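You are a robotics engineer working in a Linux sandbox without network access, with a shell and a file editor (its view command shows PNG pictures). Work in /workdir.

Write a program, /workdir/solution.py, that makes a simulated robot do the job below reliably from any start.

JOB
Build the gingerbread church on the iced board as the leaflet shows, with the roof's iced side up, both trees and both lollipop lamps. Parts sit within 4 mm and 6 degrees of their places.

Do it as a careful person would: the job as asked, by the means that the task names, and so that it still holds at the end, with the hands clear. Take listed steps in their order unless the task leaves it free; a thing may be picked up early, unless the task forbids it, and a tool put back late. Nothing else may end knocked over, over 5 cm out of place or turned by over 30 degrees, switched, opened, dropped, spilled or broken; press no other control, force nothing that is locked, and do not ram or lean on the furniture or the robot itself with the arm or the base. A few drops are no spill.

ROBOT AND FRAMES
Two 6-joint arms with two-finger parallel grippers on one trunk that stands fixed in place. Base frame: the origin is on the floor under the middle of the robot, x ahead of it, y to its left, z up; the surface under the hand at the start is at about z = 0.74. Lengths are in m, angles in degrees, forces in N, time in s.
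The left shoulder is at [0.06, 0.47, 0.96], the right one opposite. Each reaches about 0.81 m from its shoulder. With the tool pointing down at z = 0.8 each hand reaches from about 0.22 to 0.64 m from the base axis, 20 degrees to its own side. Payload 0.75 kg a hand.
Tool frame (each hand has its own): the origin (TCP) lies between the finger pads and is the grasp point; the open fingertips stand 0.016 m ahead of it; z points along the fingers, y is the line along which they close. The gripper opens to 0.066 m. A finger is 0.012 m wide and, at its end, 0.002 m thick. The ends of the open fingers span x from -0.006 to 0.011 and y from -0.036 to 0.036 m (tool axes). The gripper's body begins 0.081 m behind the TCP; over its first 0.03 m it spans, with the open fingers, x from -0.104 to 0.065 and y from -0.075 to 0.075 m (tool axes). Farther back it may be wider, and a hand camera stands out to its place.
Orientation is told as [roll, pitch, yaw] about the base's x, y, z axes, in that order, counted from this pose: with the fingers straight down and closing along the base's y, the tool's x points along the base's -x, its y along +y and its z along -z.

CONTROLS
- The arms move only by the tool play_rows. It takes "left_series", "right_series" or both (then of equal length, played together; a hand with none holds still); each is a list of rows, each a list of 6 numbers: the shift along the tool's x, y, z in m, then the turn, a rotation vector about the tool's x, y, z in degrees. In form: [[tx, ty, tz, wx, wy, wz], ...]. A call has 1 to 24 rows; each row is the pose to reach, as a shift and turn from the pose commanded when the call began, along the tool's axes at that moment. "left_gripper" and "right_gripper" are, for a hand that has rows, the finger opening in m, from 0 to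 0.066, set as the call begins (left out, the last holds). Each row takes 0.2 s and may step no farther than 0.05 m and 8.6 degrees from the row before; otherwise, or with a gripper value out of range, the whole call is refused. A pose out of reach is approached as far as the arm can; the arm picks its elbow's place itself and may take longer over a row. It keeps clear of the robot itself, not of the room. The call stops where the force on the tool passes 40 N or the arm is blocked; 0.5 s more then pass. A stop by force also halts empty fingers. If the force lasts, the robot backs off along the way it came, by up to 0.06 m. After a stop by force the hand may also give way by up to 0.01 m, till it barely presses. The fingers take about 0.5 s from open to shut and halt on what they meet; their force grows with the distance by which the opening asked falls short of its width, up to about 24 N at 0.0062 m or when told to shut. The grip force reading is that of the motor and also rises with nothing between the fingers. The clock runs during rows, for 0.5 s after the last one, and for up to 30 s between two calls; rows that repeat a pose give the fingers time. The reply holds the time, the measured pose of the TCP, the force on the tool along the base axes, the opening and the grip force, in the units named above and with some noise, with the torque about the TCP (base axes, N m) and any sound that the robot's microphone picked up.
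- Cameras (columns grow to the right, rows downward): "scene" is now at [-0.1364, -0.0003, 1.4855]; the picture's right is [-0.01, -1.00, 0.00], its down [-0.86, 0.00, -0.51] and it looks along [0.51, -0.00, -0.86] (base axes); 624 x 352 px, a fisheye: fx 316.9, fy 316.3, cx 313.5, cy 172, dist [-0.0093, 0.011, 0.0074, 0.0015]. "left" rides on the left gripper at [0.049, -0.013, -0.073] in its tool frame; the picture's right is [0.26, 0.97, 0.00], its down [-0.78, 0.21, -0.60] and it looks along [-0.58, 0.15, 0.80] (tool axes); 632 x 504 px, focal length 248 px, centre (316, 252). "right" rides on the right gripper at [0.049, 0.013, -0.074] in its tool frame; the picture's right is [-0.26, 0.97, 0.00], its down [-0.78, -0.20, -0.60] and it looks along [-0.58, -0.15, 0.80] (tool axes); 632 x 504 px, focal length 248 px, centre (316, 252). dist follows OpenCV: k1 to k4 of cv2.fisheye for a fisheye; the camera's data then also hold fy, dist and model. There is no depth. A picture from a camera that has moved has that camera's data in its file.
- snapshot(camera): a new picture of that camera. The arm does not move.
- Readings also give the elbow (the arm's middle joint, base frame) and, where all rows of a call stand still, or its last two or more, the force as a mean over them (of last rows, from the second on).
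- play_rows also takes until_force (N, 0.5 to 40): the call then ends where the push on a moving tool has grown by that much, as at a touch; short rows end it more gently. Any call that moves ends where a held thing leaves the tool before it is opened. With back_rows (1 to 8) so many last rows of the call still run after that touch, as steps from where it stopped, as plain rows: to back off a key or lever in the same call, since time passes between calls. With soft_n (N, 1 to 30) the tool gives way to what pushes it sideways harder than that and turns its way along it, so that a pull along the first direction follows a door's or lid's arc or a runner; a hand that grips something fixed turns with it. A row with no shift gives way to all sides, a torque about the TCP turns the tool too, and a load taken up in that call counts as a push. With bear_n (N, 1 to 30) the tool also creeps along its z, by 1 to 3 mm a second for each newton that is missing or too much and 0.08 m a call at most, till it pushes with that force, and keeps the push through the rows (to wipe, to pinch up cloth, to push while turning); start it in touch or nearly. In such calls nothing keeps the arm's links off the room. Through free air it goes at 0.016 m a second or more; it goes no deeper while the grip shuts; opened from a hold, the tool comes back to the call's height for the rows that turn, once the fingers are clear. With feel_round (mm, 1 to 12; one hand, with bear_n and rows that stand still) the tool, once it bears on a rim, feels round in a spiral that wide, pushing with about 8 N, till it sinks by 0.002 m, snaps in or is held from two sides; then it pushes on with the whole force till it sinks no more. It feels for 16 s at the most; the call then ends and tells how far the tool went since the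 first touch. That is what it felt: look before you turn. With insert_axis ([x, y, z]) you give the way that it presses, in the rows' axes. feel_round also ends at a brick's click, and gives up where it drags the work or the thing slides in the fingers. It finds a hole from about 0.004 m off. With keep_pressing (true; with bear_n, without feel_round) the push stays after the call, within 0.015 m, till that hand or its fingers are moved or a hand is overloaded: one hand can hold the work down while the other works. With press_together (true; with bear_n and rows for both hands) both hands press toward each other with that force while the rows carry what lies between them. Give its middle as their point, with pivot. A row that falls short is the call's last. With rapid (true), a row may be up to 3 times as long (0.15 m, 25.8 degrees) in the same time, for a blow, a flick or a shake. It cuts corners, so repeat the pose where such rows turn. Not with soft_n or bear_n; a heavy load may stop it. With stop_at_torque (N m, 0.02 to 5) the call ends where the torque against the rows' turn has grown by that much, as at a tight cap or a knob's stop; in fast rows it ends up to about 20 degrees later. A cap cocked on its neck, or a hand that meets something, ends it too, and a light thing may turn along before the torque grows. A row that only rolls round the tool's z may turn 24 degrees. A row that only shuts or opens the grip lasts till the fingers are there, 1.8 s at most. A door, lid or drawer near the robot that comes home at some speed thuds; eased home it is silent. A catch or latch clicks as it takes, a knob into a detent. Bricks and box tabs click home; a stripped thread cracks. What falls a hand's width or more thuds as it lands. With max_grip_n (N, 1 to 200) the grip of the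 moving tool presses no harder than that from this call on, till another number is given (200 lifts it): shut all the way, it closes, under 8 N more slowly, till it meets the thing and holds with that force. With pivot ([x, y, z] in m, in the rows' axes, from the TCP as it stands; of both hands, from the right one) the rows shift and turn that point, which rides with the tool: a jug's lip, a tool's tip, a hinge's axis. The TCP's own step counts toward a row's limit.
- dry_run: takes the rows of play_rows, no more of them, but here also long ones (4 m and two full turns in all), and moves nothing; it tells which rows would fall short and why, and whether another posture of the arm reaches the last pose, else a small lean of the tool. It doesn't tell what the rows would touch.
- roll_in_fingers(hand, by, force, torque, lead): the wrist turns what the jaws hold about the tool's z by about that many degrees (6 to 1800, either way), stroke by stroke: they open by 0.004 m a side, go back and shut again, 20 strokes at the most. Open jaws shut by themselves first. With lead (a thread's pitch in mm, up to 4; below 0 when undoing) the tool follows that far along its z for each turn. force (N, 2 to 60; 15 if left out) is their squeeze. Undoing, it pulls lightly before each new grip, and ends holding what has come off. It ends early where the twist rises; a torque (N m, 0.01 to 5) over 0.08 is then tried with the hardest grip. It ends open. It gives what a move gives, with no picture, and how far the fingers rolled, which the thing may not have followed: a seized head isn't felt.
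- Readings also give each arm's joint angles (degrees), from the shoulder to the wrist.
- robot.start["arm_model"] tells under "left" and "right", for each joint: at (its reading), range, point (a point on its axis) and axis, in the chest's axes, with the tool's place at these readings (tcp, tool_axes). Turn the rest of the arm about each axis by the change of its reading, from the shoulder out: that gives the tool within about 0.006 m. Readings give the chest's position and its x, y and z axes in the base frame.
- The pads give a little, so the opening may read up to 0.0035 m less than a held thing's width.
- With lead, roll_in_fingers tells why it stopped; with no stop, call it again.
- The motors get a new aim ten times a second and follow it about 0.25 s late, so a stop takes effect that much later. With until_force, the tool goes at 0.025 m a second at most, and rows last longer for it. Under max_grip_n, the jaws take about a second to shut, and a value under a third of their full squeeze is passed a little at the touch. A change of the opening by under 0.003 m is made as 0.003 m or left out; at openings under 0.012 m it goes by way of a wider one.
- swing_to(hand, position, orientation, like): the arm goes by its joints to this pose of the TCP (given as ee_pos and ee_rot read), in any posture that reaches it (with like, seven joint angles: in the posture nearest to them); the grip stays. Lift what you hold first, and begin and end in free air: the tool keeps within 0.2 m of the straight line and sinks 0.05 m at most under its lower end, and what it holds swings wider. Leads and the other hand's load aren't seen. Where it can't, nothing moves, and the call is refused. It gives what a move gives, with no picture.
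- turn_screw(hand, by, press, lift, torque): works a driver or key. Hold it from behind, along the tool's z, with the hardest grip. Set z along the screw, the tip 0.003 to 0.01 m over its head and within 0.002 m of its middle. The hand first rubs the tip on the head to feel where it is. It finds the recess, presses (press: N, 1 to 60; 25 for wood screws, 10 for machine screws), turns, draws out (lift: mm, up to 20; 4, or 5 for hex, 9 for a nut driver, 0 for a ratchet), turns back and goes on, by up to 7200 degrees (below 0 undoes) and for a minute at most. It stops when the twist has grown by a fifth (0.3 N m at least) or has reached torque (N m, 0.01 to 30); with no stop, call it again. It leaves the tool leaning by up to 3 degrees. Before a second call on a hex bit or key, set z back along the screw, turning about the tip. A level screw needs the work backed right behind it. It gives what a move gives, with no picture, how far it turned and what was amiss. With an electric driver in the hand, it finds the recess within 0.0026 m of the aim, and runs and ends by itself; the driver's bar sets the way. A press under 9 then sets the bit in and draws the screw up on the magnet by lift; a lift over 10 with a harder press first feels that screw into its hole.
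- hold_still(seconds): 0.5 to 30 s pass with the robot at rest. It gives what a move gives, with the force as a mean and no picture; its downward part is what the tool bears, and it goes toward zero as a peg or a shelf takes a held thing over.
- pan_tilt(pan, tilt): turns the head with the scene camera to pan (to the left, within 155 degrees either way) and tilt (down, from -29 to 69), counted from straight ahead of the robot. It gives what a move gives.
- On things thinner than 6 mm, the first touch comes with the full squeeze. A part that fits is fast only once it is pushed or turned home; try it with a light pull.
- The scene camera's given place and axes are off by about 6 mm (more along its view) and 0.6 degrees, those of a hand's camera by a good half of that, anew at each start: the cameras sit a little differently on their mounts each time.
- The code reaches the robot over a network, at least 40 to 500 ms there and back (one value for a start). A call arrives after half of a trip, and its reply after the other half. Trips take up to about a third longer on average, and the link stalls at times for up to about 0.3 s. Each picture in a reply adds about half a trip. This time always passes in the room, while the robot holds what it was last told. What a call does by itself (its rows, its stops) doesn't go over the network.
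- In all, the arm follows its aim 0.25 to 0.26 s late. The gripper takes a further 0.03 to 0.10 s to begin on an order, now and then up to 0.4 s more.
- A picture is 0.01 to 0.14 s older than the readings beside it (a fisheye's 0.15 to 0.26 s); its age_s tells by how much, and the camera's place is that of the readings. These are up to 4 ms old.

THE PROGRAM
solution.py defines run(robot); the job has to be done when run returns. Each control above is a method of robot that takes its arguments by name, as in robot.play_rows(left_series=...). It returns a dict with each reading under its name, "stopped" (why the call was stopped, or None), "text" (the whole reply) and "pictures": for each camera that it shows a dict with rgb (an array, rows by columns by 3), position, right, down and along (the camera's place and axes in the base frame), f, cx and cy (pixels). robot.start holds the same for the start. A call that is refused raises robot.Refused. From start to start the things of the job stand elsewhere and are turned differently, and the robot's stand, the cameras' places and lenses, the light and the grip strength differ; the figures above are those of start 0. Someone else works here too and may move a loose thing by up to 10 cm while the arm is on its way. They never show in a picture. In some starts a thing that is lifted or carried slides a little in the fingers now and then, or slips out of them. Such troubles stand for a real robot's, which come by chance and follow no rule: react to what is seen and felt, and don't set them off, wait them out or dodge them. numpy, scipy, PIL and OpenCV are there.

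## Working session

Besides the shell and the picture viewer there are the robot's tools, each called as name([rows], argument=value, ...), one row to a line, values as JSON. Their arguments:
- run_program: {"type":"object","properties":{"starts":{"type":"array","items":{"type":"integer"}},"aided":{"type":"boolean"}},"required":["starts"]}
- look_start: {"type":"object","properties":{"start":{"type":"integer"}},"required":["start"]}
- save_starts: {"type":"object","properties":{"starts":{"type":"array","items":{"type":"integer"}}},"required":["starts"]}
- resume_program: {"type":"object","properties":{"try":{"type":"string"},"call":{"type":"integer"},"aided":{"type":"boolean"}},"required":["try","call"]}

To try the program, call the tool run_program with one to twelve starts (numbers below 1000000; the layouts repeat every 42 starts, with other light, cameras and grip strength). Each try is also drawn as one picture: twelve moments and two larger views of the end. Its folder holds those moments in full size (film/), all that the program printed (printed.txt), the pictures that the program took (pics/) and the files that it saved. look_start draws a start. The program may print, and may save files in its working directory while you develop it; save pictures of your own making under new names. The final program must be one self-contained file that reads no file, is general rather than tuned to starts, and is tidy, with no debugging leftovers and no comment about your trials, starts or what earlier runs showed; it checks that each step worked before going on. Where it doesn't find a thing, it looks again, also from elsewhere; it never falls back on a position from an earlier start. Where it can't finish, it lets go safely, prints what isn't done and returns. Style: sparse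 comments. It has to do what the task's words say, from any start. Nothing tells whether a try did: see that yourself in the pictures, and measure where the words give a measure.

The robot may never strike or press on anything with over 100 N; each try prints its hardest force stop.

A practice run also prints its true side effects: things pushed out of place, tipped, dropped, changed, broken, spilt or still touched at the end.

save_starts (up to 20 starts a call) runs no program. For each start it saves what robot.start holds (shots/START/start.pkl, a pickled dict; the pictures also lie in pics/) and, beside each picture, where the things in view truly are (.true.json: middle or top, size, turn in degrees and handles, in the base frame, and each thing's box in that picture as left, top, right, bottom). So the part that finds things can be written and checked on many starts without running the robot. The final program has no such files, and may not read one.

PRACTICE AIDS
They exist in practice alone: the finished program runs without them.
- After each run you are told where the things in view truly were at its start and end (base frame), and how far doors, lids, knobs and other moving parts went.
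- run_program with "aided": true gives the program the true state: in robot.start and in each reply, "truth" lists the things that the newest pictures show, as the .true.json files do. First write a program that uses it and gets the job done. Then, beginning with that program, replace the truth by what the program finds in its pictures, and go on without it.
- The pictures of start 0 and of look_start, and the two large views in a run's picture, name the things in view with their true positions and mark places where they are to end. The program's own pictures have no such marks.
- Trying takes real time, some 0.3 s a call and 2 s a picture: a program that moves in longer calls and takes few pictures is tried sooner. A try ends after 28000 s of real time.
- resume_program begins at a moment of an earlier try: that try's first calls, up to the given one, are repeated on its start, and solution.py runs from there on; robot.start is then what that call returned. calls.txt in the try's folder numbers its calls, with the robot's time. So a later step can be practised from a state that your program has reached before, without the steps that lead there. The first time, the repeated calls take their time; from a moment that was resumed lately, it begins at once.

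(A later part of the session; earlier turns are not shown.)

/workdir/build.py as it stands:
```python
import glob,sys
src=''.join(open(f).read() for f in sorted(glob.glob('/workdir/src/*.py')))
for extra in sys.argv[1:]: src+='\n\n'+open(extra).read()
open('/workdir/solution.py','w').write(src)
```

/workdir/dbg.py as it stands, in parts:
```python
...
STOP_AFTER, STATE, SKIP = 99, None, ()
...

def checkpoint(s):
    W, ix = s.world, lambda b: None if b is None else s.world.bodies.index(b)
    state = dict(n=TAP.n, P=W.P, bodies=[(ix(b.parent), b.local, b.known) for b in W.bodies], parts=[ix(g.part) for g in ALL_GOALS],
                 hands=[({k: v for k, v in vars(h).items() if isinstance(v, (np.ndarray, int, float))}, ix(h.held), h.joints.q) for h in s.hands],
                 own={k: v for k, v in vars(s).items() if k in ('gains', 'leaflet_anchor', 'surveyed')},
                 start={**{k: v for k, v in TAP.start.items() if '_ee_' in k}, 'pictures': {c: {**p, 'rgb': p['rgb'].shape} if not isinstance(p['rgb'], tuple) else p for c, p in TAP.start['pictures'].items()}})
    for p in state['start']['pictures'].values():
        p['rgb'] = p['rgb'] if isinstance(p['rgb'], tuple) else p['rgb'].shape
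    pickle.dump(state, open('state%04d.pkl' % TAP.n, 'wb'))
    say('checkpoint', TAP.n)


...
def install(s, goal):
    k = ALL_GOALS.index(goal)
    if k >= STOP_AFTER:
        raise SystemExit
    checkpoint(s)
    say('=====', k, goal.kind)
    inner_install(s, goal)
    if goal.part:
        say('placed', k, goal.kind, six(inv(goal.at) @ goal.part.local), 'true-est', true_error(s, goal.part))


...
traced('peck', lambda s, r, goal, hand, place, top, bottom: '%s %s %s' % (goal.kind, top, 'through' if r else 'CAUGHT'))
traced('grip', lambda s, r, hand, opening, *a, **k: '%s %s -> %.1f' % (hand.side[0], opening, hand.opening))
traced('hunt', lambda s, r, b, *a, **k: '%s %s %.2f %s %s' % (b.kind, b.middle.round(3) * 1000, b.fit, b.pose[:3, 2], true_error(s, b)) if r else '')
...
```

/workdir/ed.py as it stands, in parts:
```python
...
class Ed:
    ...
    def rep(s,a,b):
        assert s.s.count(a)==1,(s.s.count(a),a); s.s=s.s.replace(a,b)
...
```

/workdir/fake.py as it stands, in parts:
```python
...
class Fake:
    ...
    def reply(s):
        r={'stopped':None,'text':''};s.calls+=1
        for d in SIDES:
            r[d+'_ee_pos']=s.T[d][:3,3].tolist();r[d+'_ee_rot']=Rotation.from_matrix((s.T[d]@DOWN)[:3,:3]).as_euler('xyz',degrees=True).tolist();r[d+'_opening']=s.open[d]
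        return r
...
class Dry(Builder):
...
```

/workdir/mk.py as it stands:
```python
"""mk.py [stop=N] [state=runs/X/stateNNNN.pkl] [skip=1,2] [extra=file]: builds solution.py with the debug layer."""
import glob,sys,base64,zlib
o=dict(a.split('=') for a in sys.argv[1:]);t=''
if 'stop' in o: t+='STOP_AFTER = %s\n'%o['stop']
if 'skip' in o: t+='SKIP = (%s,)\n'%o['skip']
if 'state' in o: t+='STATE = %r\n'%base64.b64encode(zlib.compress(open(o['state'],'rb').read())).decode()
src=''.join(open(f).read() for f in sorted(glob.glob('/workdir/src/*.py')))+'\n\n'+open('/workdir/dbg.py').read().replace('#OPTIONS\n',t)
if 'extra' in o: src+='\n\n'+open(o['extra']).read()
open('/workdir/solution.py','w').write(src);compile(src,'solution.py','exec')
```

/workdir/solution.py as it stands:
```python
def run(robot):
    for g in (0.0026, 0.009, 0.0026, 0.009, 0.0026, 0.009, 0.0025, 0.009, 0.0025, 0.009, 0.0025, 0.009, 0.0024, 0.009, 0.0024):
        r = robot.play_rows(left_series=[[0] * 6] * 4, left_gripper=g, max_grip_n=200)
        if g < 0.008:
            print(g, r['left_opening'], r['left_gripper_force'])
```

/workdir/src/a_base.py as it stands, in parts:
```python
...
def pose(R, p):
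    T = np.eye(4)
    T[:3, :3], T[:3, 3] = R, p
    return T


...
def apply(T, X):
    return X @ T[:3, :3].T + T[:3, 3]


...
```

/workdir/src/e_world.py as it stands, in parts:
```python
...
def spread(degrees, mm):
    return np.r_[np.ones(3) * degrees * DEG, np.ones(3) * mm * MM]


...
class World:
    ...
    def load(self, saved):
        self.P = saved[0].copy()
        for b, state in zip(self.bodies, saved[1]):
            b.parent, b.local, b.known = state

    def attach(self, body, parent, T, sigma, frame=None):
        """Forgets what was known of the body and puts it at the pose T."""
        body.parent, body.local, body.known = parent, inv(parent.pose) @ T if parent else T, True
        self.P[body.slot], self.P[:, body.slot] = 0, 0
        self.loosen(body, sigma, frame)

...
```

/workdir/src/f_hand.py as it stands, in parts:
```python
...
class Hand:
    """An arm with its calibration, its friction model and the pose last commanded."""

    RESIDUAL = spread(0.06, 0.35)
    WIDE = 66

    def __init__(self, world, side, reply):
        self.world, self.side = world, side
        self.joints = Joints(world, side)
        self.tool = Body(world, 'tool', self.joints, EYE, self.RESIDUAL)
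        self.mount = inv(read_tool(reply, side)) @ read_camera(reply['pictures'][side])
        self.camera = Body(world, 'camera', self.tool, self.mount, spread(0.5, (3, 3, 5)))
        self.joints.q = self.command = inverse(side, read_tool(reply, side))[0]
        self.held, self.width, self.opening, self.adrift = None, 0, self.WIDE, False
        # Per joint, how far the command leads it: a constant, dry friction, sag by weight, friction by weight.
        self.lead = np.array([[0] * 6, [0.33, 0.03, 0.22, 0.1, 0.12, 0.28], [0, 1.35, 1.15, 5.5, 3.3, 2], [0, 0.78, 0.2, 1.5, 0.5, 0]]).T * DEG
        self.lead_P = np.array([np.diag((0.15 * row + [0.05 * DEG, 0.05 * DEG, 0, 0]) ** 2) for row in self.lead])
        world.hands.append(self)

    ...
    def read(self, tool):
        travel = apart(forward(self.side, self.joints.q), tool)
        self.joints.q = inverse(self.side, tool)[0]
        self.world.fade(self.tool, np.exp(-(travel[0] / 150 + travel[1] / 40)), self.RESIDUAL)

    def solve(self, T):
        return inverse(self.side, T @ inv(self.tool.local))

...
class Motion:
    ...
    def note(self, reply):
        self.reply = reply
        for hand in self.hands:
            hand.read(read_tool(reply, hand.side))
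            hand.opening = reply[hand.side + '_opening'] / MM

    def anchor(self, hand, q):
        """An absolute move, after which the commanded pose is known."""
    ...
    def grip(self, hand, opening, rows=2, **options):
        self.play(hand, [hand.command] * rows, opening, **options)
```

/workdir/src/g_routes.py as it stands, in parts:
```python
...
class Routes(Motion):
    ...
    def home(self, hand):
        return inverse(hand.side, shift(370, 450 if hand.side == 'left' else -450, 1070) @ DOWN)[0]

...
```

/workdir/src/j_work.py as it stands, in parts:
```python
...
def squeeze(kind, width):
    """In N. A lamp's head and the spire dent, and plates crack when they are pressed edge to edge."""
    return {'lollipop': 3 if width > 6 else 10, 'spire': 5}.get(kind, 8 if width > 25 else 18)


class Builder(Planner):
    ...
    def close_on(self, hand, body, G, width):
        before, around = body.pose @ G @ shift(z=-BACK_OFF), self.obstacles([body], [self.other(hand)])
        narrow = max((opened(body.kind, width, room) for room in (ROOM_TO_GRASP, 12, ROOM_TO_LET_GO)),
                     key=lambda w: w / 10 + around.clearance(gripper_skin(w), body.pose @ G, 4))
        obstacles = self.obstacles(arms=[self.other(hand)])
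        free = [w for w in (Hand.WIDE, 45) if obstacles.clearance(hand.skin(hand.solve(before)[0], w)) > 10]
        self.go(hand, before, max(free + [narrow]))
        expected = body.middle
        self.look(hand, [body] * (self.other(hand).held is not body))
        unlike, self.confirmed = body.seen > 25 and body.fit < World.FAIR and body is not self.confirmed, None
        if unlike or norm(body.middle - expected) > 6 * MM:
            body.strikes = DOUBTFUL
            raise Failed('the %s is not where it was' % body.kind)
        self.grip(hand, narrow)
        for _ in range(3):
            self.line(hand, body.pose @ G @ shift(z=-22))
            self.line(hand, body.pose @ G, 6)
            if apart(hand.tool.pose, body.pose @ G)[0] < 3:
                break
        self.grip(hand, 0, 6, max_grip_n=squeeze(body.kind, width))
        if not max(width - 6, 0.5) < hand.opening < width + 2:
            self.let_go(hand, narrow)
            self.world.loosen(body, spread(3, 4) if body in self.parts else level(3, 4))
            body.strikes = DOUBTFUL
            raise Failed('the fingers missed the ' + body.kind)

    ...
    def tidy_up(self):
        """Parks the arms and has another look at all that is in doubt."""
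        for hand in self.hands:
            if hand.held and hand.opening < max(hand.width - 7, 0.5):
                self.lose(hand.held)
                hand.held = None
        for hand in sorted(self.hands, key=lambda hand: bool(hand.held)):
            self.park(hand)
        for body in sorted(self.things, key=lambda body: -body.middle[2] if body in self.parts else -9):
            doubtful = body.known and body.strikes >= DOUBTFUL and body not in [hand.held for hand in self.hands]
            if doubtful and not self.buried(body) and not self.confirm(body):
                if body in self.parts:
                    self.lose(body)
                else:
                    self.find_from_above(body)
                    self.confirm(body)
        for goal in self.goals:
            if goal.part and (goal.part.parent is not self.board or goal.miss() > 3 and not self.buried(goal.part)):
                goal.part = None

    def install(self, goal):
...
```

```bash
cd /workdir && cat ed.py && python3 - <<'E'
from ed import Ed
with Ed('f') as e:
    e.rep("self.held, self.width, self.opening, self.adrift = None, 0, self.WIDE, False", "self.held, self.width, self.opening, self.force, self.adrift = None, 0, self.WIDE, 0, False")
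    e.rep("    WIDE = 66\n", "    WIDE, THIN = 66, 5\n")
    e.rep("    def solve(self, T):", "    def empty(self, width):\n        \"\"\"Whether the shut fingers' readings rule out a thing this wide between them.\"\"\"\n        return self.force < 1.5 if width < self.THIN else self.opening < max(width - 6.5, 0.5)\n\n    def solve(self, T):")
    e.rep("            hand.opening = reply[hand.side + '_opening'] / MM\n", "            hand.opening, hand.force = reply[hand.side + '_opening'] / MM, reply[hand.side + '_gripper_force']\n")
with Ed('j') as e:
    e.rep("return {'lollipop': 3 if width > 6 else 10, 'spire': 5}", "return {'lollipop': 3, 'spire': 5}")
    e.rep("""        self.grip(hand, 0, 6, max_grip_n=squeeze(body.kind, width))
        if not max(width - 6, 0.5) < hand.opening < width + 2:
""", """        if width < Hand.THIN:
            self.grip(hand, 2.9, 5, max_grip_n=200)  # Told to shut, the fingers would meet so thin a thing with full force.
        else:
            self.grip(hand, 0, 6, max_grip_n=squeeze(body.kind, width))
        if hand.empty(width) or hand.opening > width + 2:
""")
    e.rep("if hand.held and hand.opening < max(hand.width - 7, 0.5):", "if hand.held and hand.empty(hand.width):")
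s=open('dbg.py').read()
s=s.replace("""    if k >= STOP_AFTER:
        raise SystemExit
    checkpoint(s)
""","""    checkpoint(s)
    if k >= STOP_AFTER:
        raise SystemExit
""")
s=s.replace("'%s %s -> %.1f' % (hand.side[0], opening, hand.opening)", "'%s %s -> %.1f %.1f N' % (hand.side[0], opening, hand.opening, hand.force)")
open('dbg.py','w').write(s)
s=open('fake.py').read()
s=s.replace("r[d+'_opening']=s.open[d]","r[d+'_opening']=s.open[d];r[d+'_gripper_force']=5")
open('fake.py','w').write(s)
E
python3 mk.py stop=0; df -h . | tail -1; du -sh runs
```

```text
"""Small editing helper: with Ed('j') as e: e.rep(a,b); e.cut(a,b,new)"""
import glob
class Ed:
    def __init__(s,k): s.f=k if '.' in k else glob.glob('/workdir/src/%s_*.py'%k)[0]; s.s=open(s.f).read()
    def __enter__(s): return s
    def __exit__(s,t,*a):
        if t is None: open(s.f,'w').write(s.s)
    def rep(s,a,b):
        assert s.s.count(a)==1,(s.s.count(a),a); s.s=s.s.replace(a,b)
    def cut(s,a,b,new):
        i=s.s.index(a); j=s.s.index(b,i) if b else len(s.s); s.s=s.s[:i]+new+s.s[j:]
/dev/vda        252G  6.3G   75G   8% /
4.3G	runs
```

run_program(starts=[45,52,70,56,80,81,48,53,60,62,47], aided=true)

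```text
start 45: the program ran to its end; ended at 118 s after 46 calls; force stops 0; side effects: none; picture: runs/050_start45/film.png
truly, at the start (base frame, m): iced cake board middle [0.405, 0.03, 0.751], turned -90.0 degrees; gingerbread gable middle [0.46, 0.43, 0.804], turned 0.0 degrees; nave wall middle [0.46, 0.296, 0.781], turned 0.0 degrees; roof panel middle [0.29, 0.43, 0.785], turned 0.0 degrees; tower wall middle [0.506, -0.162, 0.81], turned 5.0 degrees; tower wall middle [0.517, -0.296, 0.81], turned 5.0 degrees; cookie tree half middle [0.391, -0.172, 0.779], turned 5.0 degrees; cookie tree half middle [0.402, -0.306, 0.785], turned 5.0 degrees; lollipop middle [0.267, 0.218, 0.757], turned -19.0 degrees; gingerbread gable middle [0.46, 0.364, 0.804], turned 0.0 degrees; nave wall middle [0.46, 0.23, 0.781], turned 0.0 degrees; roof panel middle [0.29, 0.364, 0.785], turned 0.0 degrees; tower wall middle [0.511, -0.228, 0.81], turned 5.0 degrees; tower wall middle [0.523, -0.362, 0.81], turned 5.0 degrees; cookie tree half middle [0.397, -0.238, 0.779], turned 5.0 degrees; cookie tree half middle [0.408, -0.371, 0.785], turned 5.0 degrees
truly, at the end (base frame, m): iced cake board middle [0.36, 0.031, 0.751], turned -90.0 degrees; gingerbread gable middle [0.46, 0.43, 0.804], turned 0.0 degrees; nave wall middle [0.46, 0.296, 0.781], turned 0.0 degrees; roof panel middle [0.29, 0.43, 0.785], turned 0.0 degrees; tower wall middle [0.506, -0.162, 0.81], turned 5.0 degrees; tower wall middle [0.517, -0.296, 0.81], turned 5.0 degrees; cookie tree half middle [0.391, -0.172, 0.779], turned 5.0 degrees; cookie tree half middle [0.402, -0.306, 0.785], turned 5.0 degrees; lollipop middle [0.267, 0.218, 0.757], turned -19.0 degrees;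 gingerbread gable middle [0.46, 0.364, 0.804], turned 0.0 degrees; nave wall middle [0.46, 0.23, 0.781], turned 0.0 degrees; roof panel middle [0.29, 0.364, 0.785], turned 0.0 degrees; tower wall middle [0.511, -0.228, 0.81], turned 5.0 degrees; tower wall middle [0.523, -0.362, 0.81], turned 5.0 degrees; cookie tree half middle [0.397, -0.238, 0.779], turned 5.0 degrees; cookie tree half middle [0.408, -0.371, 0.785], turned 5.0 degrees
calls 46 real 206 s cpu 43

start 52: the program ran to its end; ended at 195 s after 71 calls; force stops 0; side effects: none; picture: runs/050_start52/film.png
truly, at the start (base frame, m): iced cake board middle [0.474, 0.139, 0.751], turned -90.0 degrees; gingerbread gable middle [0.51, 0.53, 0.804], turned 0.0 degrees; nave wall middle [0.51, 0.396, 0.781], turned 0.0 degrees; roof panel middle [0.34, 0.53, 0.785], turned 0.0 degrees; tower wall middle [0.522, -0.067, 0.81], turned 0.0 degrees; tower wall middle [0.522, -0.201, 0.81], turned 0.0 degrees; cookie tree half middle [0.407, -0.067, 0.779], turned 0.0 degrees; cookie tree half middle [0.407, -0.201, 0.785], turned 0.0 degrees; lollipop middle [0.323, 0.317, 0.757], turned -32.0 degrees; gingerbread gable middle [0.51, 0.464, 0.804], turned 0.0 degrees; nave wall middle [0.51, 0.33, 0.781], turned 0.0 degrees; roof panel middle [0.34, 0.464, 0.785], turned 0.0 degrees; tower wall middle [0.522, -0.133, 0.81], turned 0.0 degrees; tower wall middle [0.522, -0.267, 0.81], turned 0.0 degrees; cookie tree half middle [0.407, -0.133, 0.779], turned 0.0 degrees; cookie tree half middle [0.407, -0.267, 0.785], turned 0.0 degrees
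truly, at the end (base frame, m): iced cake board middle [0.358, 0.141, 0.751], turned -88.0 degrees; gingerbread gable middle [0.51, 0.53, 0.804], turned 0.0 degrees; nave wall middle [0.51, 0.396, 0.781], turned 0.0 degrees; roof panel middle [0.34, 0.53, 0.785], turned 0.0 degrees; tower wall middle [0.522, -0.067, 0.81], turned 0.0 degrees; tower wall middle [0.522, -0.201, 0.81], turned 0.0 degrees; cookie tree half middle [0.407, -0.067, 0.779], turned 0.0 degrees; cookie tree half middle [0.407, -0.201, 0.785], turned 0.0 degrees; lollipop middle [0.323, 0.317, 0.757], turned -32.0 degrees; gingerbread gable middle [0.51, 0.464, 0.804], turned 0.0 degrees; nave wall middle [0.51, 0.33, 0.781], turned 0.0 degrees; roof panel middle [0.34, 0.464, 0.785], turned 0.0 degrees; tower wall middle [0.522, -0.133, 0.81], turned 0.0 degrees; tower wall middle [0.522, -0.267, 0.81], turned 0.0 degrees; cookie tree half middle [0.407, -0.133, 0.779], turned 0.0 degrees; cookie tree half middle [0.407, -0.267, 0.785], turned 0.0 degrees
calls 71 real 275 s cpu 46

start 70: the program ran to its end; ended at 201 s after 77 calls; force stops 0; side effects: none; picture: runs/050_start70/film.png
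truly, at the start (base frame, m): iced cake board middle [0.489, 0.032, 0.751], turned -88.0 degrees; gingerbread gable middle [0.51, 0.43, 0.804], turned 0.0 degrees; nave wall middle [0.51, 0.296, 0.781], turned 0.0 degrees; roof panel middle [0.34, 0.43, 0.785], turned 0.0 degrees; tower wall middle [0.534, -0.166, 0.81], turned 2.0 degrees; tower wall middle [0.54, -0.299, 0.81], turned 2.0 degrees; cookie tree half middle [0.419, -0.17, 0.779], turned 2.0 degrees; cookie tree half middle [0.425, -0.304, 0.785], turned 2.0 degrees; lollipop middle [0.298, 0.191, 0.751], turned 145.0 degrees; gingerbread gable middle [0.51, 0.364, 0.804], turned 0.0 degrees; nave wall middle [0.51, 0.23, 0.781], turned 0.0 degrees; roof panel middle [0.34, 0.364, 0.785], turned 0.0 degrees; tower wall middle [0.537, -0.232, 0.81], turned 2.0 degrees; tower wall middle [0.543, -0.365, 0.81], turned 2.0 degrees; cookie tree half middle [0.422, -0.236, 0.779], turned 2.0 degrees; cookie tree half middle [0.428, -0.37, 0.785], turned 2.0 degrees
truly, at the end (base frame, m): iced cake board middle [0.402, 0.021, 0.751], turned -88.0 degrees; gingerbread gable middle [0.51, 0.43, 0.804], turned 0.0 degrees; nave wall middle [0.51, 0.296, 0.781], turned 0.0 degrees; roof panel middle [0.34, 0.43, 0.785], turned 0.0 degrees; tower wall middle [0.534, -0.166, 0.81], turned 2.0 degrees; tower wall middle [0.54, -0.299, 0.81], turned 2.0 degrees; cookie tree half middle [0.419, -0.17, 0.779], turned 2.0 degrees; cookie tree half middle [0.425, -0.304, 0.785], turned 2.0 degrees; gingerbread gable middle [0.51, 0.364, 0.804], turned 0.0 degrees; nave wall middle [0.51, 0.23, 0.781], turned 0.0 degrees; roof panel middle [0.34, 0.364, 0.785], turned 0.0 degrees; tower wall middle [0.537,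 -0.232, 0.81], turned 2.0 degrees; tower wall middle [0.543, -0.365, 0.81], turned 2.0 degrees; cookie tree half middle [0.422, -0.236, 0.779], turned 2.0 degrees; cookie tree half middle [0.428, -0.37, 0.785], turned 2.0 degrees; lollipop middle [0.345, 0.22, 0.757], turned 0.0 degrees
calls 77 real 299 s cpu 58

start 56: the program ran to its end; ended at 318 s after 104 calls; force stops 0; side effects: none; picture: runs/050_start56/film.png
truly, at the start (base frame, m): iced cake board middle [0.459, -0.025, 0.751], turned -89.0 degrees; gingerbread gable middle [0.51, 0.38, 0.804], turned 0.0 degrees; nave wall middle [0.51, 0.246, 0.781], turned 0.0 degrees; roof panel middle [0.34, 0.38, 0.785], turned 0.0 degrees; tower wall middle [0.532, -0.215, 0.81], turned 1.0 degrees; tower wall middle [0.534, -0.349, 0.81], turned 1.0 degrees; cookie tree half middle [0.417, -0.216, 0.779], turned 1.0 degrees; cookie tree half middle [0.419, -0.35, 0.785], turned 1.0 degrees; lollipop middle [0.361, 0.123, 0.749], turned 100.0 degrees; gingerbread gable middle [0.51, 0.314, 0.804], turned 0.0 degrees; nave wall middle [0.51, 0.18, 0.781], turned 0.0 degrees; roof panel middle [0.34, 0.314, 0.785], turned 0.0 degrees; tower wall middle [0.533, -0.281, 0.81], turned 1.0 degrees; tower wall middle [0.534, -0.415, 0.81], turned 1.0 degrees; cookie tree half middle [0.418, -0.282, 0.779], turned 1.0 degrees; cookie tree half middle [0.419, -0.416, 0.785], turned 1.0 degrees
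truly, at the end (base frame, m): iced cake board middle [0.36, -0.022, 0.751], turned -88.0 degrees; gingerbread gable middle [0.51, 0.38, 0.804], turned 0.0 degrees; nave wall middle [0.51, 0.246, 0.781], turned 0.0 degrees; roof panel middle [0.34, 0.38, 0.785], turned 0.0 degrees; tower wall middle [0.532, -0.215, 0.81], turned 1.0 degrees; tower wall middle [0.534, -0.349, 0.81], turned 1.0 degrees; cookie tree half middle [0.417, -0.216, 0.779], turned 1.0 degrees; cookie tree half middle [0.419, -0.35, 0.785], turned 1.0 degrees; lollipop middle [0.546, 0.478, 0.746], turned 56.0 degrees; gingerbread gable middle [0.51, 0.314, 0.804], turned 0.0 degrees; nave wall middle [0.51, 0.18, 0.781], turned 0.0 degrees; roof panel middle [0.34, 0.314, 0.785], turned 0.0 degrees; tower wall middle [0.533, -0.281, 0.81], turned 1.0 degrees; tower wall middle [0.534, -0.415, 0.81], turned 1.0 degrees; cookie tree half middle [0.418, -0.282, 0.779], turned 1.0 degrees; cookie tree half middle [0.419, -0.416, 0.785], turned 1.0 degrees
calls 104 real 365 s cpu 68

start 80: the program ran to its end; ended at 184 s after 71 calls; force stops 0; side effects: none; picture: runs/050_start80/film.png
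truly, at the start (base frame, m): iced cake board middle [0.505, 0.13, 0.751], turned -90.0 degrees; gingerbread gable middle [0.56, 0.53, 0.804], turned 0.0 degrees; nave wall middle [0.56, 0.396, 0.781], turned 0.0 degrees; roof panel middle [0.39, 0.53, 0.785], turned 0.0 degrees; tower wall middle [0.585, -0.061, 0.81], turned 6.0 degrees; tower wall middle [0.598, -0.194, 0.81], turned 6.0 degrees; cookie tree half middle [0.471, -0.072, 0.779], turned 6.0 degrees; cookie tree half middle [0.484, -0.205, 0.785], turned 6.0 degrees; lollipop middle [0.379, 0.307, 0.757], turned 89.0 degrees; gingerbread gable middle [0.56, 0.464, 0.804], turned 0.0 degrees; nave wall middle [0.56, 0.33, 0.781], turned 0.0 degrees; roof panel middle [0.39, 0.464, 0.785], turned 0.0 degrees; tower wall middle [0.592, -0.126, 0.81], turned 6.0 degrees; tower wall middle [0.605, -0.26, 0.81], turned 6.0 degrees; cookie tree half middle [0.477, -0.138, 0.779], turned 6.0 degrees; cookie tree half middle [0.49, -0.271, 0.785], turned 6.0 degrees
truly, at the end (base frame, m): iced cake board middle [0.394, 0.131, 0.751], turned -90.0 degrees; gingerbread gable middle [0.56, 0.53, 0.804], turned 0.0 degrees; nave wall middle [0.56, 0.396, 0.781], turned 0.0 degrees; roof panel middle [0.39, 0.53, 0.785], turned 0.0 degrees; tower wall middle [0.585, -0.061, 0.81], turned 6.0 degrees; tower wall middle [0.598, -0.194, 0.81], turned 6.0 degrees; cookie tree half middle [0.471, -0.072, 0.779], turned 6.0 degrees; cookie tree half middle [0.484, -0.205, 0.785], turned 6.0 degrees; lollipop middle [0.379, 0.307, 0.757], turned 89.0 degrees; gingerbread gable middle [0.56, 0.464, 0.804], turned 0.0 degrees; nave wall middle [0.56, 0.33, 0.781], turned 0.0 degrees; roof panel middle [0.39,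 0.464, 0.785], turned 0.0 degrees; tower wall middle [0.592, -0.126, 0.81], turned 6.0 degrees; tower wall middle [0.605, -0.26, 0.81], turned 6.0 degrees; cookie tree half middle [0.477, -0.138, 0.779], turned 6.0 degrees; cookie tree half middle [0.49, -0.271, 0.785], turned 6.0 degrees
calls 71 real 258 s cpu 51

start 81: the program ran to its end; ended at 127 s after 51 calls; force stops 0; side effects: none; picture: runs/050_start81/film.png
truly, at the start (base frame, m): iced cake board middle [0.474, 0.181, 0.751], turned -89.0 degrees; gingerbread gable middle [0.51, 0.58, 0.804], turned 0.0 degrees; nave wall middle [0.51, 0.446, 0.781], turned 0.0 degrees; roof panel middle [0.34, 0.58, 0.785], turned 0.0 degrees; tower wall middle [0.535, -0.014, 0.81], turned -1.0 degrees; tower wall middle [0.531, -0.147, 0.81], turned -1.0 degrees; cookie tree half middle [0.42, -0.011, 0.779], turned -1.0 degrees; cookie tree half middle [0.416, -0.145, 0.785], turned -1.0 degrees; gingerbread gable middle [0.51, 0.514, 0.804], turned 0.0 degrees; nave wall middle [0.51, 0.38, 0.781], turned 0.0 degrees; roof panel middle [0.34, 0.514, 0.785], turned 0.0 degrees; tower wall middle [0.533, -0.08, 0.81], turned -1.0 degrees; tower wall middle [0.53, -0.213, 0.81], turned -1.0 degrees; cookie tree half middle [0.418, -0.077, 0.779], turned -1.0 degrees; cookie tree half middle [0.415, -0.211, 0.785], turned -1.0 degrees; lollipop middle [0.321, 0.38, 0.757], turned -34.0 degrees
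truly, at the end (base frame, m): iced cake board middle [0.351, 0.182, 0.751], turned -88.0 degrees; gingerbread gable middle [0.51, 0.58, 0.804], turned 0.0 degrees; nave wall middle [0.51, 0.446, 0.781], turned 0.0 degrees; roof panel middle [0.34, 0.58, 0.785], turned 0.0 degrees; tower wall middle [0.535, -0.014, 0.81], turned -1.0 degrees; tower wall middle [0.531, -0.147, 0.81], turned -1.0 degrees; cookie tree half middle [0.42, -0.011, 0.779], turned -1.0 degrees; cookie tree half middle [0.416, -0.145, 0.785], turned -1.0 degrees; gingerbread gable middle [0.51, 0.514, 0.804], turned 0.0 degrees; nave wall middle [0.51, 0.38, 0.781], turned 0.0 degrees; roof panel middle [0.34, 0.514, 0.785], turned 0.0 degrees; tower wall middle [0.533, -0.08, 0.81], turned -1.0 degrees; tower wall middle [0.53, -0.213, 0.81], turned -1.0 degrees; cookie tree half middle [0.418, -0.077, 0.779], turned -1.0 degrees; cookie tree half middle [0.415, -0.211, 0.785], turned -1.0 degrees; lollipop middle [0.321, 0.38, 0.757], turned -34.0 degrees
calls 51 real 231 s cpu 51

start 48: the program ran to its end; ended at 180 s after 70 calls; force stops 0; side effects: none; picture: runs/050_start48/film.png
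truly, at the start (base frame, m): iced cake board middle [0.502, 0.041, 0.751], turned -89.0 degrees; gingerbread gable middle [0.56, 0.43, 0.804], turned 0.0 degrees; nave wall middle [0.56, 0.296, 0.781], turned 0.0 degrees; roof panel middle [0.39, 0.43, 0.785], turned 0.0 degrees; tower wall middle [0.571, -0.163, 0.81], turned 1.0 degrees; tower wall middle [0.574, -0.297, 0.81], turned 1.0 degrees; cookie tree half middle [0.456, -0.165, 0.779], turned 1.0 degrees; cookie tree half middle [0.459, -0.299, 0.785], turned 1.0 degrees; lollipop middle [0.316, 0.172, 0.746], turned 38.0 degrees; gingerbread gable middle [0.56, 0.364, 0.804], turned 0.0 degrees; nave wall middle [0.56, 0.23, 0.781], turned 0.0 degrees; roof panel middle [0.39, 0.364, 0.785], turned 0.0 degrees; tower wall middle [0.573, -0.229, 0.81], turned 1.0 degrees; tower wall middle [0.575, -0.363, 0.81], turned 1.0 degrees; cookie tree half middle [0.458, -0.231, 0.779], turned 1.0 degrees; cookie tree half middle [0.46, -0.365, 0.785], turned 1.0 degrees
truly, at the end (base frame, m): iced cake board middle [0.411, 0.049, 0.751], turned -84.0 degrees; gingerbread gable middle [0.56, 0.43, 0.804], turned 0.0 degrees; nave wall middle [0.56, 0.296, 0.781], turned 0.0 degrees; roof panel middle [0.39, 0.43, 0.785], turned 0.0 degrees; tower wall middle [0.571, -0.163, 0.81], turned 1.0 degrees; tower wall middle [0.574, -0.297, 0.81], turned 1.0 degrees; cookie tree half middle [0.456, -0.165, 0.779], turned 1.0 degrees; cookie tree half middle [0.459, -0.299, 0.785], turned 1.0 degrees; gingerbread gable middle [0.56, 0.364, 0.804], turned 0.0 degrees; nave wall middle [0.56, 0.23, 0.781], turned 0.0 degrees; roof panel middle [0.39, 0.364, 0.785], turned 0.0 degrees; tower wall middle [0.573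, -0.229, 0.81], turned 1.0 degrees; tower wall middle [0.575, -0.363, 0.81], turned 1.0 degrees; cookie tree half middle [0.458, -0.231, 0.779], turned 1.0 degrees; cookie tree half middle [0.46, -0.365, 0.785], turned 1.0 degrees; lollipop middle [0.382, 0.335, 0.757], turned -83.0 degrees
calls 70 real 277 s cpu 47

start 53: the program ran to its end; ended at 183 s after 67 calls; force stops 0; side effects: none; picture: runs/050_start53/film.png
truly, at the start (base frame, m): iced cake board middle [0.517, -0.059, 0.751], turned -90.0 degrees; gingerbread gable middle [0.56, 0.33, 0.804], turned 0.0 degrees; nave wall middle [0.56, 0.196, 0.781], turned 0.0 degrees; roof panel middle [0.39, 0.33, 0.785], turned 0.0 degrees; tower wall middle [0.595, -0.27, 0.81], turned 0.0 degrees; tower wall middle [0.595, -0.404, 0.81], turned 0.0 degrees; cookie tree half middle [0.48, -0.27, 0.779], turned 0.0 degrees; cookie tree half middle [0.48, -0.404, 0.785], turned 0.0 degrees; lollipop middle [0.382, 0.228, 0.757], turned -55.0 degrees; gingerbread gable middle [0.56, 0.264, 0.804], turned 0.0 degrees; nave wall middle [0.56, 0.13, 0.781], turned 0.0 degrees; roof panel middle [0.39, 0.264, 0.785], turned 0.0 degrees; tower wall middle [0.595, -0.336, 0.81], turned 0.0 degrees; tower wall middle [0.595, -0.47, 0.81], turned 0.0 degrees; cookie tree half middle [0.48, -0.336, 0.779], turned 0.0 degrees; cookie tree half middle [0.48, -0.47, 0.785], turned 0.0 degrees
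truly, at the end (base frame, m): iced cake board middle [0.404, -0.052, 0.751], turned -83.0 degrees; gingerbread gable middle [0.56, 0.33, 0.804], turned 0.0 degrees; nave wall middle [0.56, 0.196, 0.781], turned 0.0 degrees; roof panel middle [0.39, 0.33, 0.785], turned 0.0 degrees; tower wall middle [0.595, -0.27, 0.81], turned 0.0 degrees; tower wall middle [0.595, -0.404, 0.81], turned 0.0 degrees; cookie tree half middle [0.48, -0.27, 0.779], turned 0.0 degrees; cookie tree half middle [0.48, -0.404, 0.785], turned 0.0 degrees; lollipop middle [0.383, 0.226, 0.757], turned -55.0 degrees; gingerbread gable middle [0.56, 0.264, 0.804], turned 0.0 degrees; nave wall middle [0.56, 0.13, 0.781], turned 0.0 degrees; roof panel middle [0.39, 0.264, 0.785], turned 0.0 degrees; tower wall middle [0.595, -0.336, 0.81], turned 0.0 degrees; tower wall middle [0.595, -0.47, 0.81], turned 0.0 degrees; cookie tree half middle [0.48, -0.336, 0.779], turned 0.0 degrees; cookie tree half middle [0.48, -0.47, 0.785], turned 0.0 degrees
calls 67 real 282 s cpu 53

start 60: the program ran to its end; ended at 114 s after 46 calls; force stops 0; side effects: none; picture: runs/050_start60/film.png
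truly, at the start (base frame, m): iced cake board middle [0.386, 0.13, 0.751], turned -177.0 degrees; gingerbread gable middle [0.46, 0.53, 0.804], turned 0.0 degrees; nave wall middle [0.46, 0.396, 0.781], turned 0.0 degrees; roof panel middle [0.29, 0.53, 0.785], turned 0.0 degrees; tower wall middle [0.492, -0.072, 0.81], turned 2.0 degrees; tower wall middle [0.496, -0.205, 0.81], turned 2.0 degrees; cookie tree half middle [0.377, -0.075, 0.779], turned 2.0 degrees; cookie tree half middle [0.381, -0.209, 0.785], turned 2.0 degrees; gingerbread gable middle [0.46, 0.464, 0.804], turned 0.0 degrees; nave wall middle [0.46, 0.33, 0.781], turned 0.0 degrees; roof panel middle [0.29, 0.464, 0.785], turned 0.0 degrees; tower wall middle [0.494, -0.138, 0.81], turned 2.0 degrees; tower wall middle [0.498, -0.271, 0.81], turned 2.0 degrees; cookie tree half middle [0.379, -0.141, 0.779], turned 2.0 degrees; cookie tree half middle [0.383, -0.275, 0.785], turned 2.0 degrees; lollipop middle [0.347, 0.311, 0.751], turned 7.0 degrees
truly, at the end (base frame, m): iced cake board middle [0.354, 0.13, 0.751], turned -177.0 degrees; gingerbread gable middle [0.46, 0.53, 0.804], turned 0.0 degrees; nave wall middle [0.46, 0.396, 0.781], turned 0.0 degrees; roof panel middle [0.29, 0.53, 0.785], turned 0.0 degrees; tower wall middle [0.492, -0.072, 0.81], turned 2.0 degrees; tower wall middle [0.496, -0.205, 0.81], turned 2.0 degrees; cookie tree half middle [0.377, -0.075, 0.779], turned 2.0 degrees; cookie tree half middle [0.381, -0.209, 0.785], turned 2.0 degrees; gingerbread gable middle [0.46, 0.464, 0.804], turned 0.0 degrees; nave wall middle [0.46, 0.33, 0.781], turned 0.0 degrees; roof panel middle [0.29, 0.464, 0.785], turned 0.0 degrees; tower wall middle [0.494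, -0.138, 0.81], turned 2.0 degrees; tower wall middle [0.498, -0.271, 0.81], turned 2.0 degrees; cookie tree half middle [0.379, -0.141, 0.779], turned 2.0 degrees; cookie tree half middle [0.383, -0.275, 0.785], turned 2.0 degrees; lollipop middle [0.347, 0.311, 0.751], turned 7.0 degrees
calls 46 real 244 s cpu 47

start 62: the program ran to its end; ended at 133 s after 47 calls; force stops 0; side effects: none; picture: runs/050_start62/film.png
truly, at the start (base frame, m): iced cake board middle [0.453, 0.106, 0.751], turned -4.0 degrees; gingerbread gable middle [0.51, 0.53, 0.804], turned 0.0 degrees; nave wall middle [0.51, 0.396, 0.781], turned 0.0 degrees; roof panel middle [0.34, 0.53, 0.785], turned 0.0 degrees; tower wall middle [0.545, -0.07, 0.81], turned 0.0 degrees; tower wall middle [0.545, -0.204, 0.81], turned 0.0 degrees; cookie tree half middle [0.43, -0.07, 0.779], turned 0.0 degrees; cookie tree half middle [0.43, -0.204, 0.785], turned 0.0 degrees; lollipop middle [0.286, 0.363, 0.757], turned 75.0 degrees; gingerbread gable middle [0.51, 0.464, 0.804], turned 0.0 degrees; nave wall middle [0.51, 0.33, 0.781], turned 0.0 degrees; roof panel middle [0.34, 0.464, 0.785], turned 0.0 degrees; tower wall middle [0.545, -0.136, 0.81], turned 0.0 degrees; tower wall middle [0.545, -0.27, 0.81], turned 0.0 degrees; cookie tree half middle [0.43, -0.136, 0.779], turned 0.0 degrees; cookie tree half middle [0.43, -0.27, 0.785], turned 0.0 degrees
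truly, at the end (base frame, m): iced cake board middle [0.395, 0.107, 0.751], turned -6.0 degrees; gingerbread gable middle [0.51, 0.53, 0.804], turned 0.0 degrees; nave wall middle [0.51, 0.396, 0.781], turned 0.0 degrees; roof panel middle [0.34, 0.53, 0.785], turned 0.0 degrees; tower wall middle [0.545, -0.07, 0.81], turned 0.0 degrees; tower wall middle [0.545, -0.204, 0.81], turned 0.0 degrees; cookie tree half middle [0.43, -0.07, 0.779], turned 0.0 degrees; cookie tree half middle [0.43, -0.204, 0.785], turned 0.0 degrees; lollipop middle [0.286, 0.363, 0.757], turned 75.0 degrees; gingerbread gable middle [0.51, 0.464, 0.804], turned 0.0 degrees; nave wall middle [0.51, 0.33, 0.781], turned 0.0 degrees; roof panel middle [0.34, 0.464, 0.785], turned 0.0 degrees; tower wall middle [0.545, -0.136, 0.81], turned 0.0 degrees; tower wall middle [0.545, -0.27, 0.81], turned 0.0 degrees; cookie tree half middle [0.43, -0.136, 0.779], turned 0.0 degrees; cookie tree half middle [0.43, -0.27, 0.785], turned 0.0 degrees
calls 47 real 245 s cpu 48

start 47: the program ran to its end; ended at 91 s after 35 calls; force stops 0; side effects: none; picture: runs/050_start47/film.png
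truly, at the start (base frame, m): iced cake board middle [0.36, 0.137, 0.751], turned 93.0 degrees; gingerbread gable middle [0.46, 0.53, 0.804], turned 0.0 degrees; nave wall middle [0.46, 0.396, 0.781], turned 0.0 degrees; roof panel middle [0.29, 0.53, 0.785], turned 0.0 degrees; tower wall middle [0.484, -0.073, 0.81], turned -3.0 degrees; tower wall middle [0.478, -0.207, 0.81], turned -3.0 degrees; cookie tree half middle [0.369, -0.068, 0.779], turned -3.0 degrees; cookie tree half middle [0.363, -0.202, 0.785], turned -3.0 degrees; lollipop middle [0.25, 0.33, 0.782], turned -90.0 degrees; gingerbread gable middle [0.46, 0.464, 0.804], turned 0.0 degrees; nave wall middle [0.46, 0.33, 0.781], turned 0.0 degrees; roof panel middle [0.29, 0.464, 0.785], turned 0.0 degrees; tower wall middle [0.481, -0.139, 0.81], turned -3.0 degrees; tower wall middle [0.474, -0.273, 0.81], turned -3.0 degrees; cookie tree half middle [0.366, -0.134, 0.779], turned -3.0 degrees; cookie tree half middle [0.36, -0.268, 0.785], turned -3.0 degrees
truly, at the end (base frame, m): iced cake board middle [0.36, 0.137, 0.751], turned 93.0 degrees; gingerbread gable middle [0.46, 0.53, 0.804], turned 0.0 degrees; nave wall middle [0.46, 0.396, 0.781], turned 0.0 degrees; roof panel middle [0.29, 0.53, 0.785], turned 0.0 degrees; tower wall middle [0.484, -0.073, 0.81], turned -3.0 degrees; tower wall middle [0.478, -0.207, 0.81], turned -3.0 degrees; cookie tree half middle [0.369, -0.068, 0.779], turned -3.0 degrees; cookie tree half middle [0.363, -0.202, 0.785], turned -3.0 degrees; lollipop middle [0.25, 0.33, 0.782], turned -90.0 degrees; gingerbread gable middle [0.46, 0.464, 0.804], turned 0.0 degrees; nave wall middle [0.46, 0.33, 0.781], turned 0.0 degrees; roof panel middle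 [0.29, 0.464, 0.785], turned 0.0 degrees; tower wall middle [0.481, -0.139, 0.81], turned -3.0 degrees; tower wall middle [0.474, -0.273, 0.81], turned -3.0 degrees; cookie tree half middle [0.366, -0.134, 0.779], turned -3.0 degrees; cookie tree half middle [0.36, -0.268, 0.785], turned -3.0 degrees
calls 35 real 226 s cpu 46
```

```bash
cd /workdir && python3 build.py && cat > fake2.py <<'E'
"""fake.py from a real run's first checkpoint. Usage: fake2.py FIRST_GOAL RUN_startS ... (goals before FIRST are teleported)"""
from fake import *
def dry(run,first=0):
    f=sorted(glob.glob(f'runs/{run}/state*.pkl'))[0];st=pickle.load(open(f,'rb'))
    B=Dry(int(run.split('start')[1])%42);W=B.world
    for h in B.hands: B.anchor(h,B.home(h))
    for b,(parent,local,known) in zip(W.bodies,st['bodies']):
        if b in B.things: b.parent,b.local,b.known=None if parent is None else W.bodies[parent],local,known
    B.leaflet_anchor=st['own']['leaflet_anchor'];B.surveyed=True
    for g in B.goals[:first]:
        p=next(p for p in B.parts if p.kind==g.kind and p.parent is not B.board);W.attach(p,B.board,B.board.pose@g.at,spread(.1,.1));g.part=p;p.known=True
    return B
if __name__=='__main__':
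    first=int(sys.argv[1])
    for run in sys.argv[2:]:
        t=time.time();B=dry(run,first)
        info=' '.join('%s'%(apply(inv(B.trays[0].pose),p.middle)*1000).round() if p.known else 'UNKNOWN '+p.kind for p in B.parts[-4:] if p.kind=='lollipop' or not p.known)
        try:
            for g in B.goals[first:]: B.tidy_up();B.install(g)
        except Failed as e: B.notes.append('FAILED '+str(e))
        print(run,B.n,info,' '.join(B.notes),'%.0fs'%(time.time()-t),flush=True)
E
R=$(cd runs; ls -d 050_*); python3 fake2.py 18 $(echo "$R" | head -6) > tmp/o1 2>&1 & python3 fake2.py 18 $(cd runs; ls -d 050_* | tail -5) > tmp/o2 2>&1; wait; cat tmp/o1 tmp/o2; grep -h "FAILED\|!!\|lose\|search" runs/050_*/log.txt | cut -c1-200
```

```text
050_start45 3 [-193.  -13.    9.] [-118.   -9.    7.] LR LR 10s
050_start47 5 [-171.   -4.    4.] [-210.   -1.   34.] FAILED no way to carry the lollipop 1s
050_start48 6 [-174.  106.    1.] [ 53. 277.  -1.] FAILED no way to carry the lollipop 1s
050_start52 10 [-187.  -13.    8.] [-134.  297.    0.] LR LRL 12s
050_start53 11 [-178.   98.    8.] [-211.  239.    1.] L LR 6s
050_start56 14 [ 36. 298.  -3.] [-191.  229.    3.] LR L 6s
050_start60 18 [-113.  -20.    3.] [-187.  163.    1.] LRL FAILED no way to carry the lollipop 9s
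050_start62 20 [-26. 237.   2.] [-224.   30.    4.] FAILED no way to carry the lollipop 1s
050_start70 28 [-165.  -10.    9.] [-212.  -39.    4.] LR LR 8s
050_start80 38 [-170.  302.   -2.] [-181.  -23.    9.] LR L 7s
050_start81 39 [-190.   -1.    6.] [-207.  165.    5.] LR LRL 9s
  48   123  237 lose lollipop 
  57   147  257 search lollipop (16.7s)
  47   130  235 lose lollipop 
  58   160  254 search lollipop (15.9s)
  54   147  260 search lollipop (46.8s)
  69   210  300 search lollipop (81.6s)
  82   255  329 lose lollipop 
  92   281  345 search lollipop (12.8s)
  45   116  233 !! play_rows stopped in row 4 (left hand): the held thing left the tool; the commanded pose is now the measured one None ['stopped in row 4 (left hand): the held thing left the tool; t
  46   117  234 FAILED in grip the left arm stopped: stopped in row 4 (left hand): the held thing left the tool; the commanded pose is now the measured one
  46   117  234 FAILED in close_on the left arm stopped: stopped in row 4 (left hand): the held thing left the tool; the commanded pose is now the measured one
  46   117  234 FAILED in take the left arm stopped: stopped in row 4 (left hand): the held thing left the tool; the commanded pose is now the measured one
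  46   117  234 FAILED in draw_board_near the left arm stopped: stopped in row 4 (left hand): the held thing left the tool; the commanded pose is now the measured one
  56   146  260 FAILED in close_on the board is not where it was
  56   146  260 FAILED in draw_board_near the board is not where it was
  47   122  219 lose lollipop 
  57   147  238 search lollipop (15.2s)
  36    93  206 FAILED in close_on the board is not where it was
  36    93  206 FAILED in draw_board_near the board is not where it was
```

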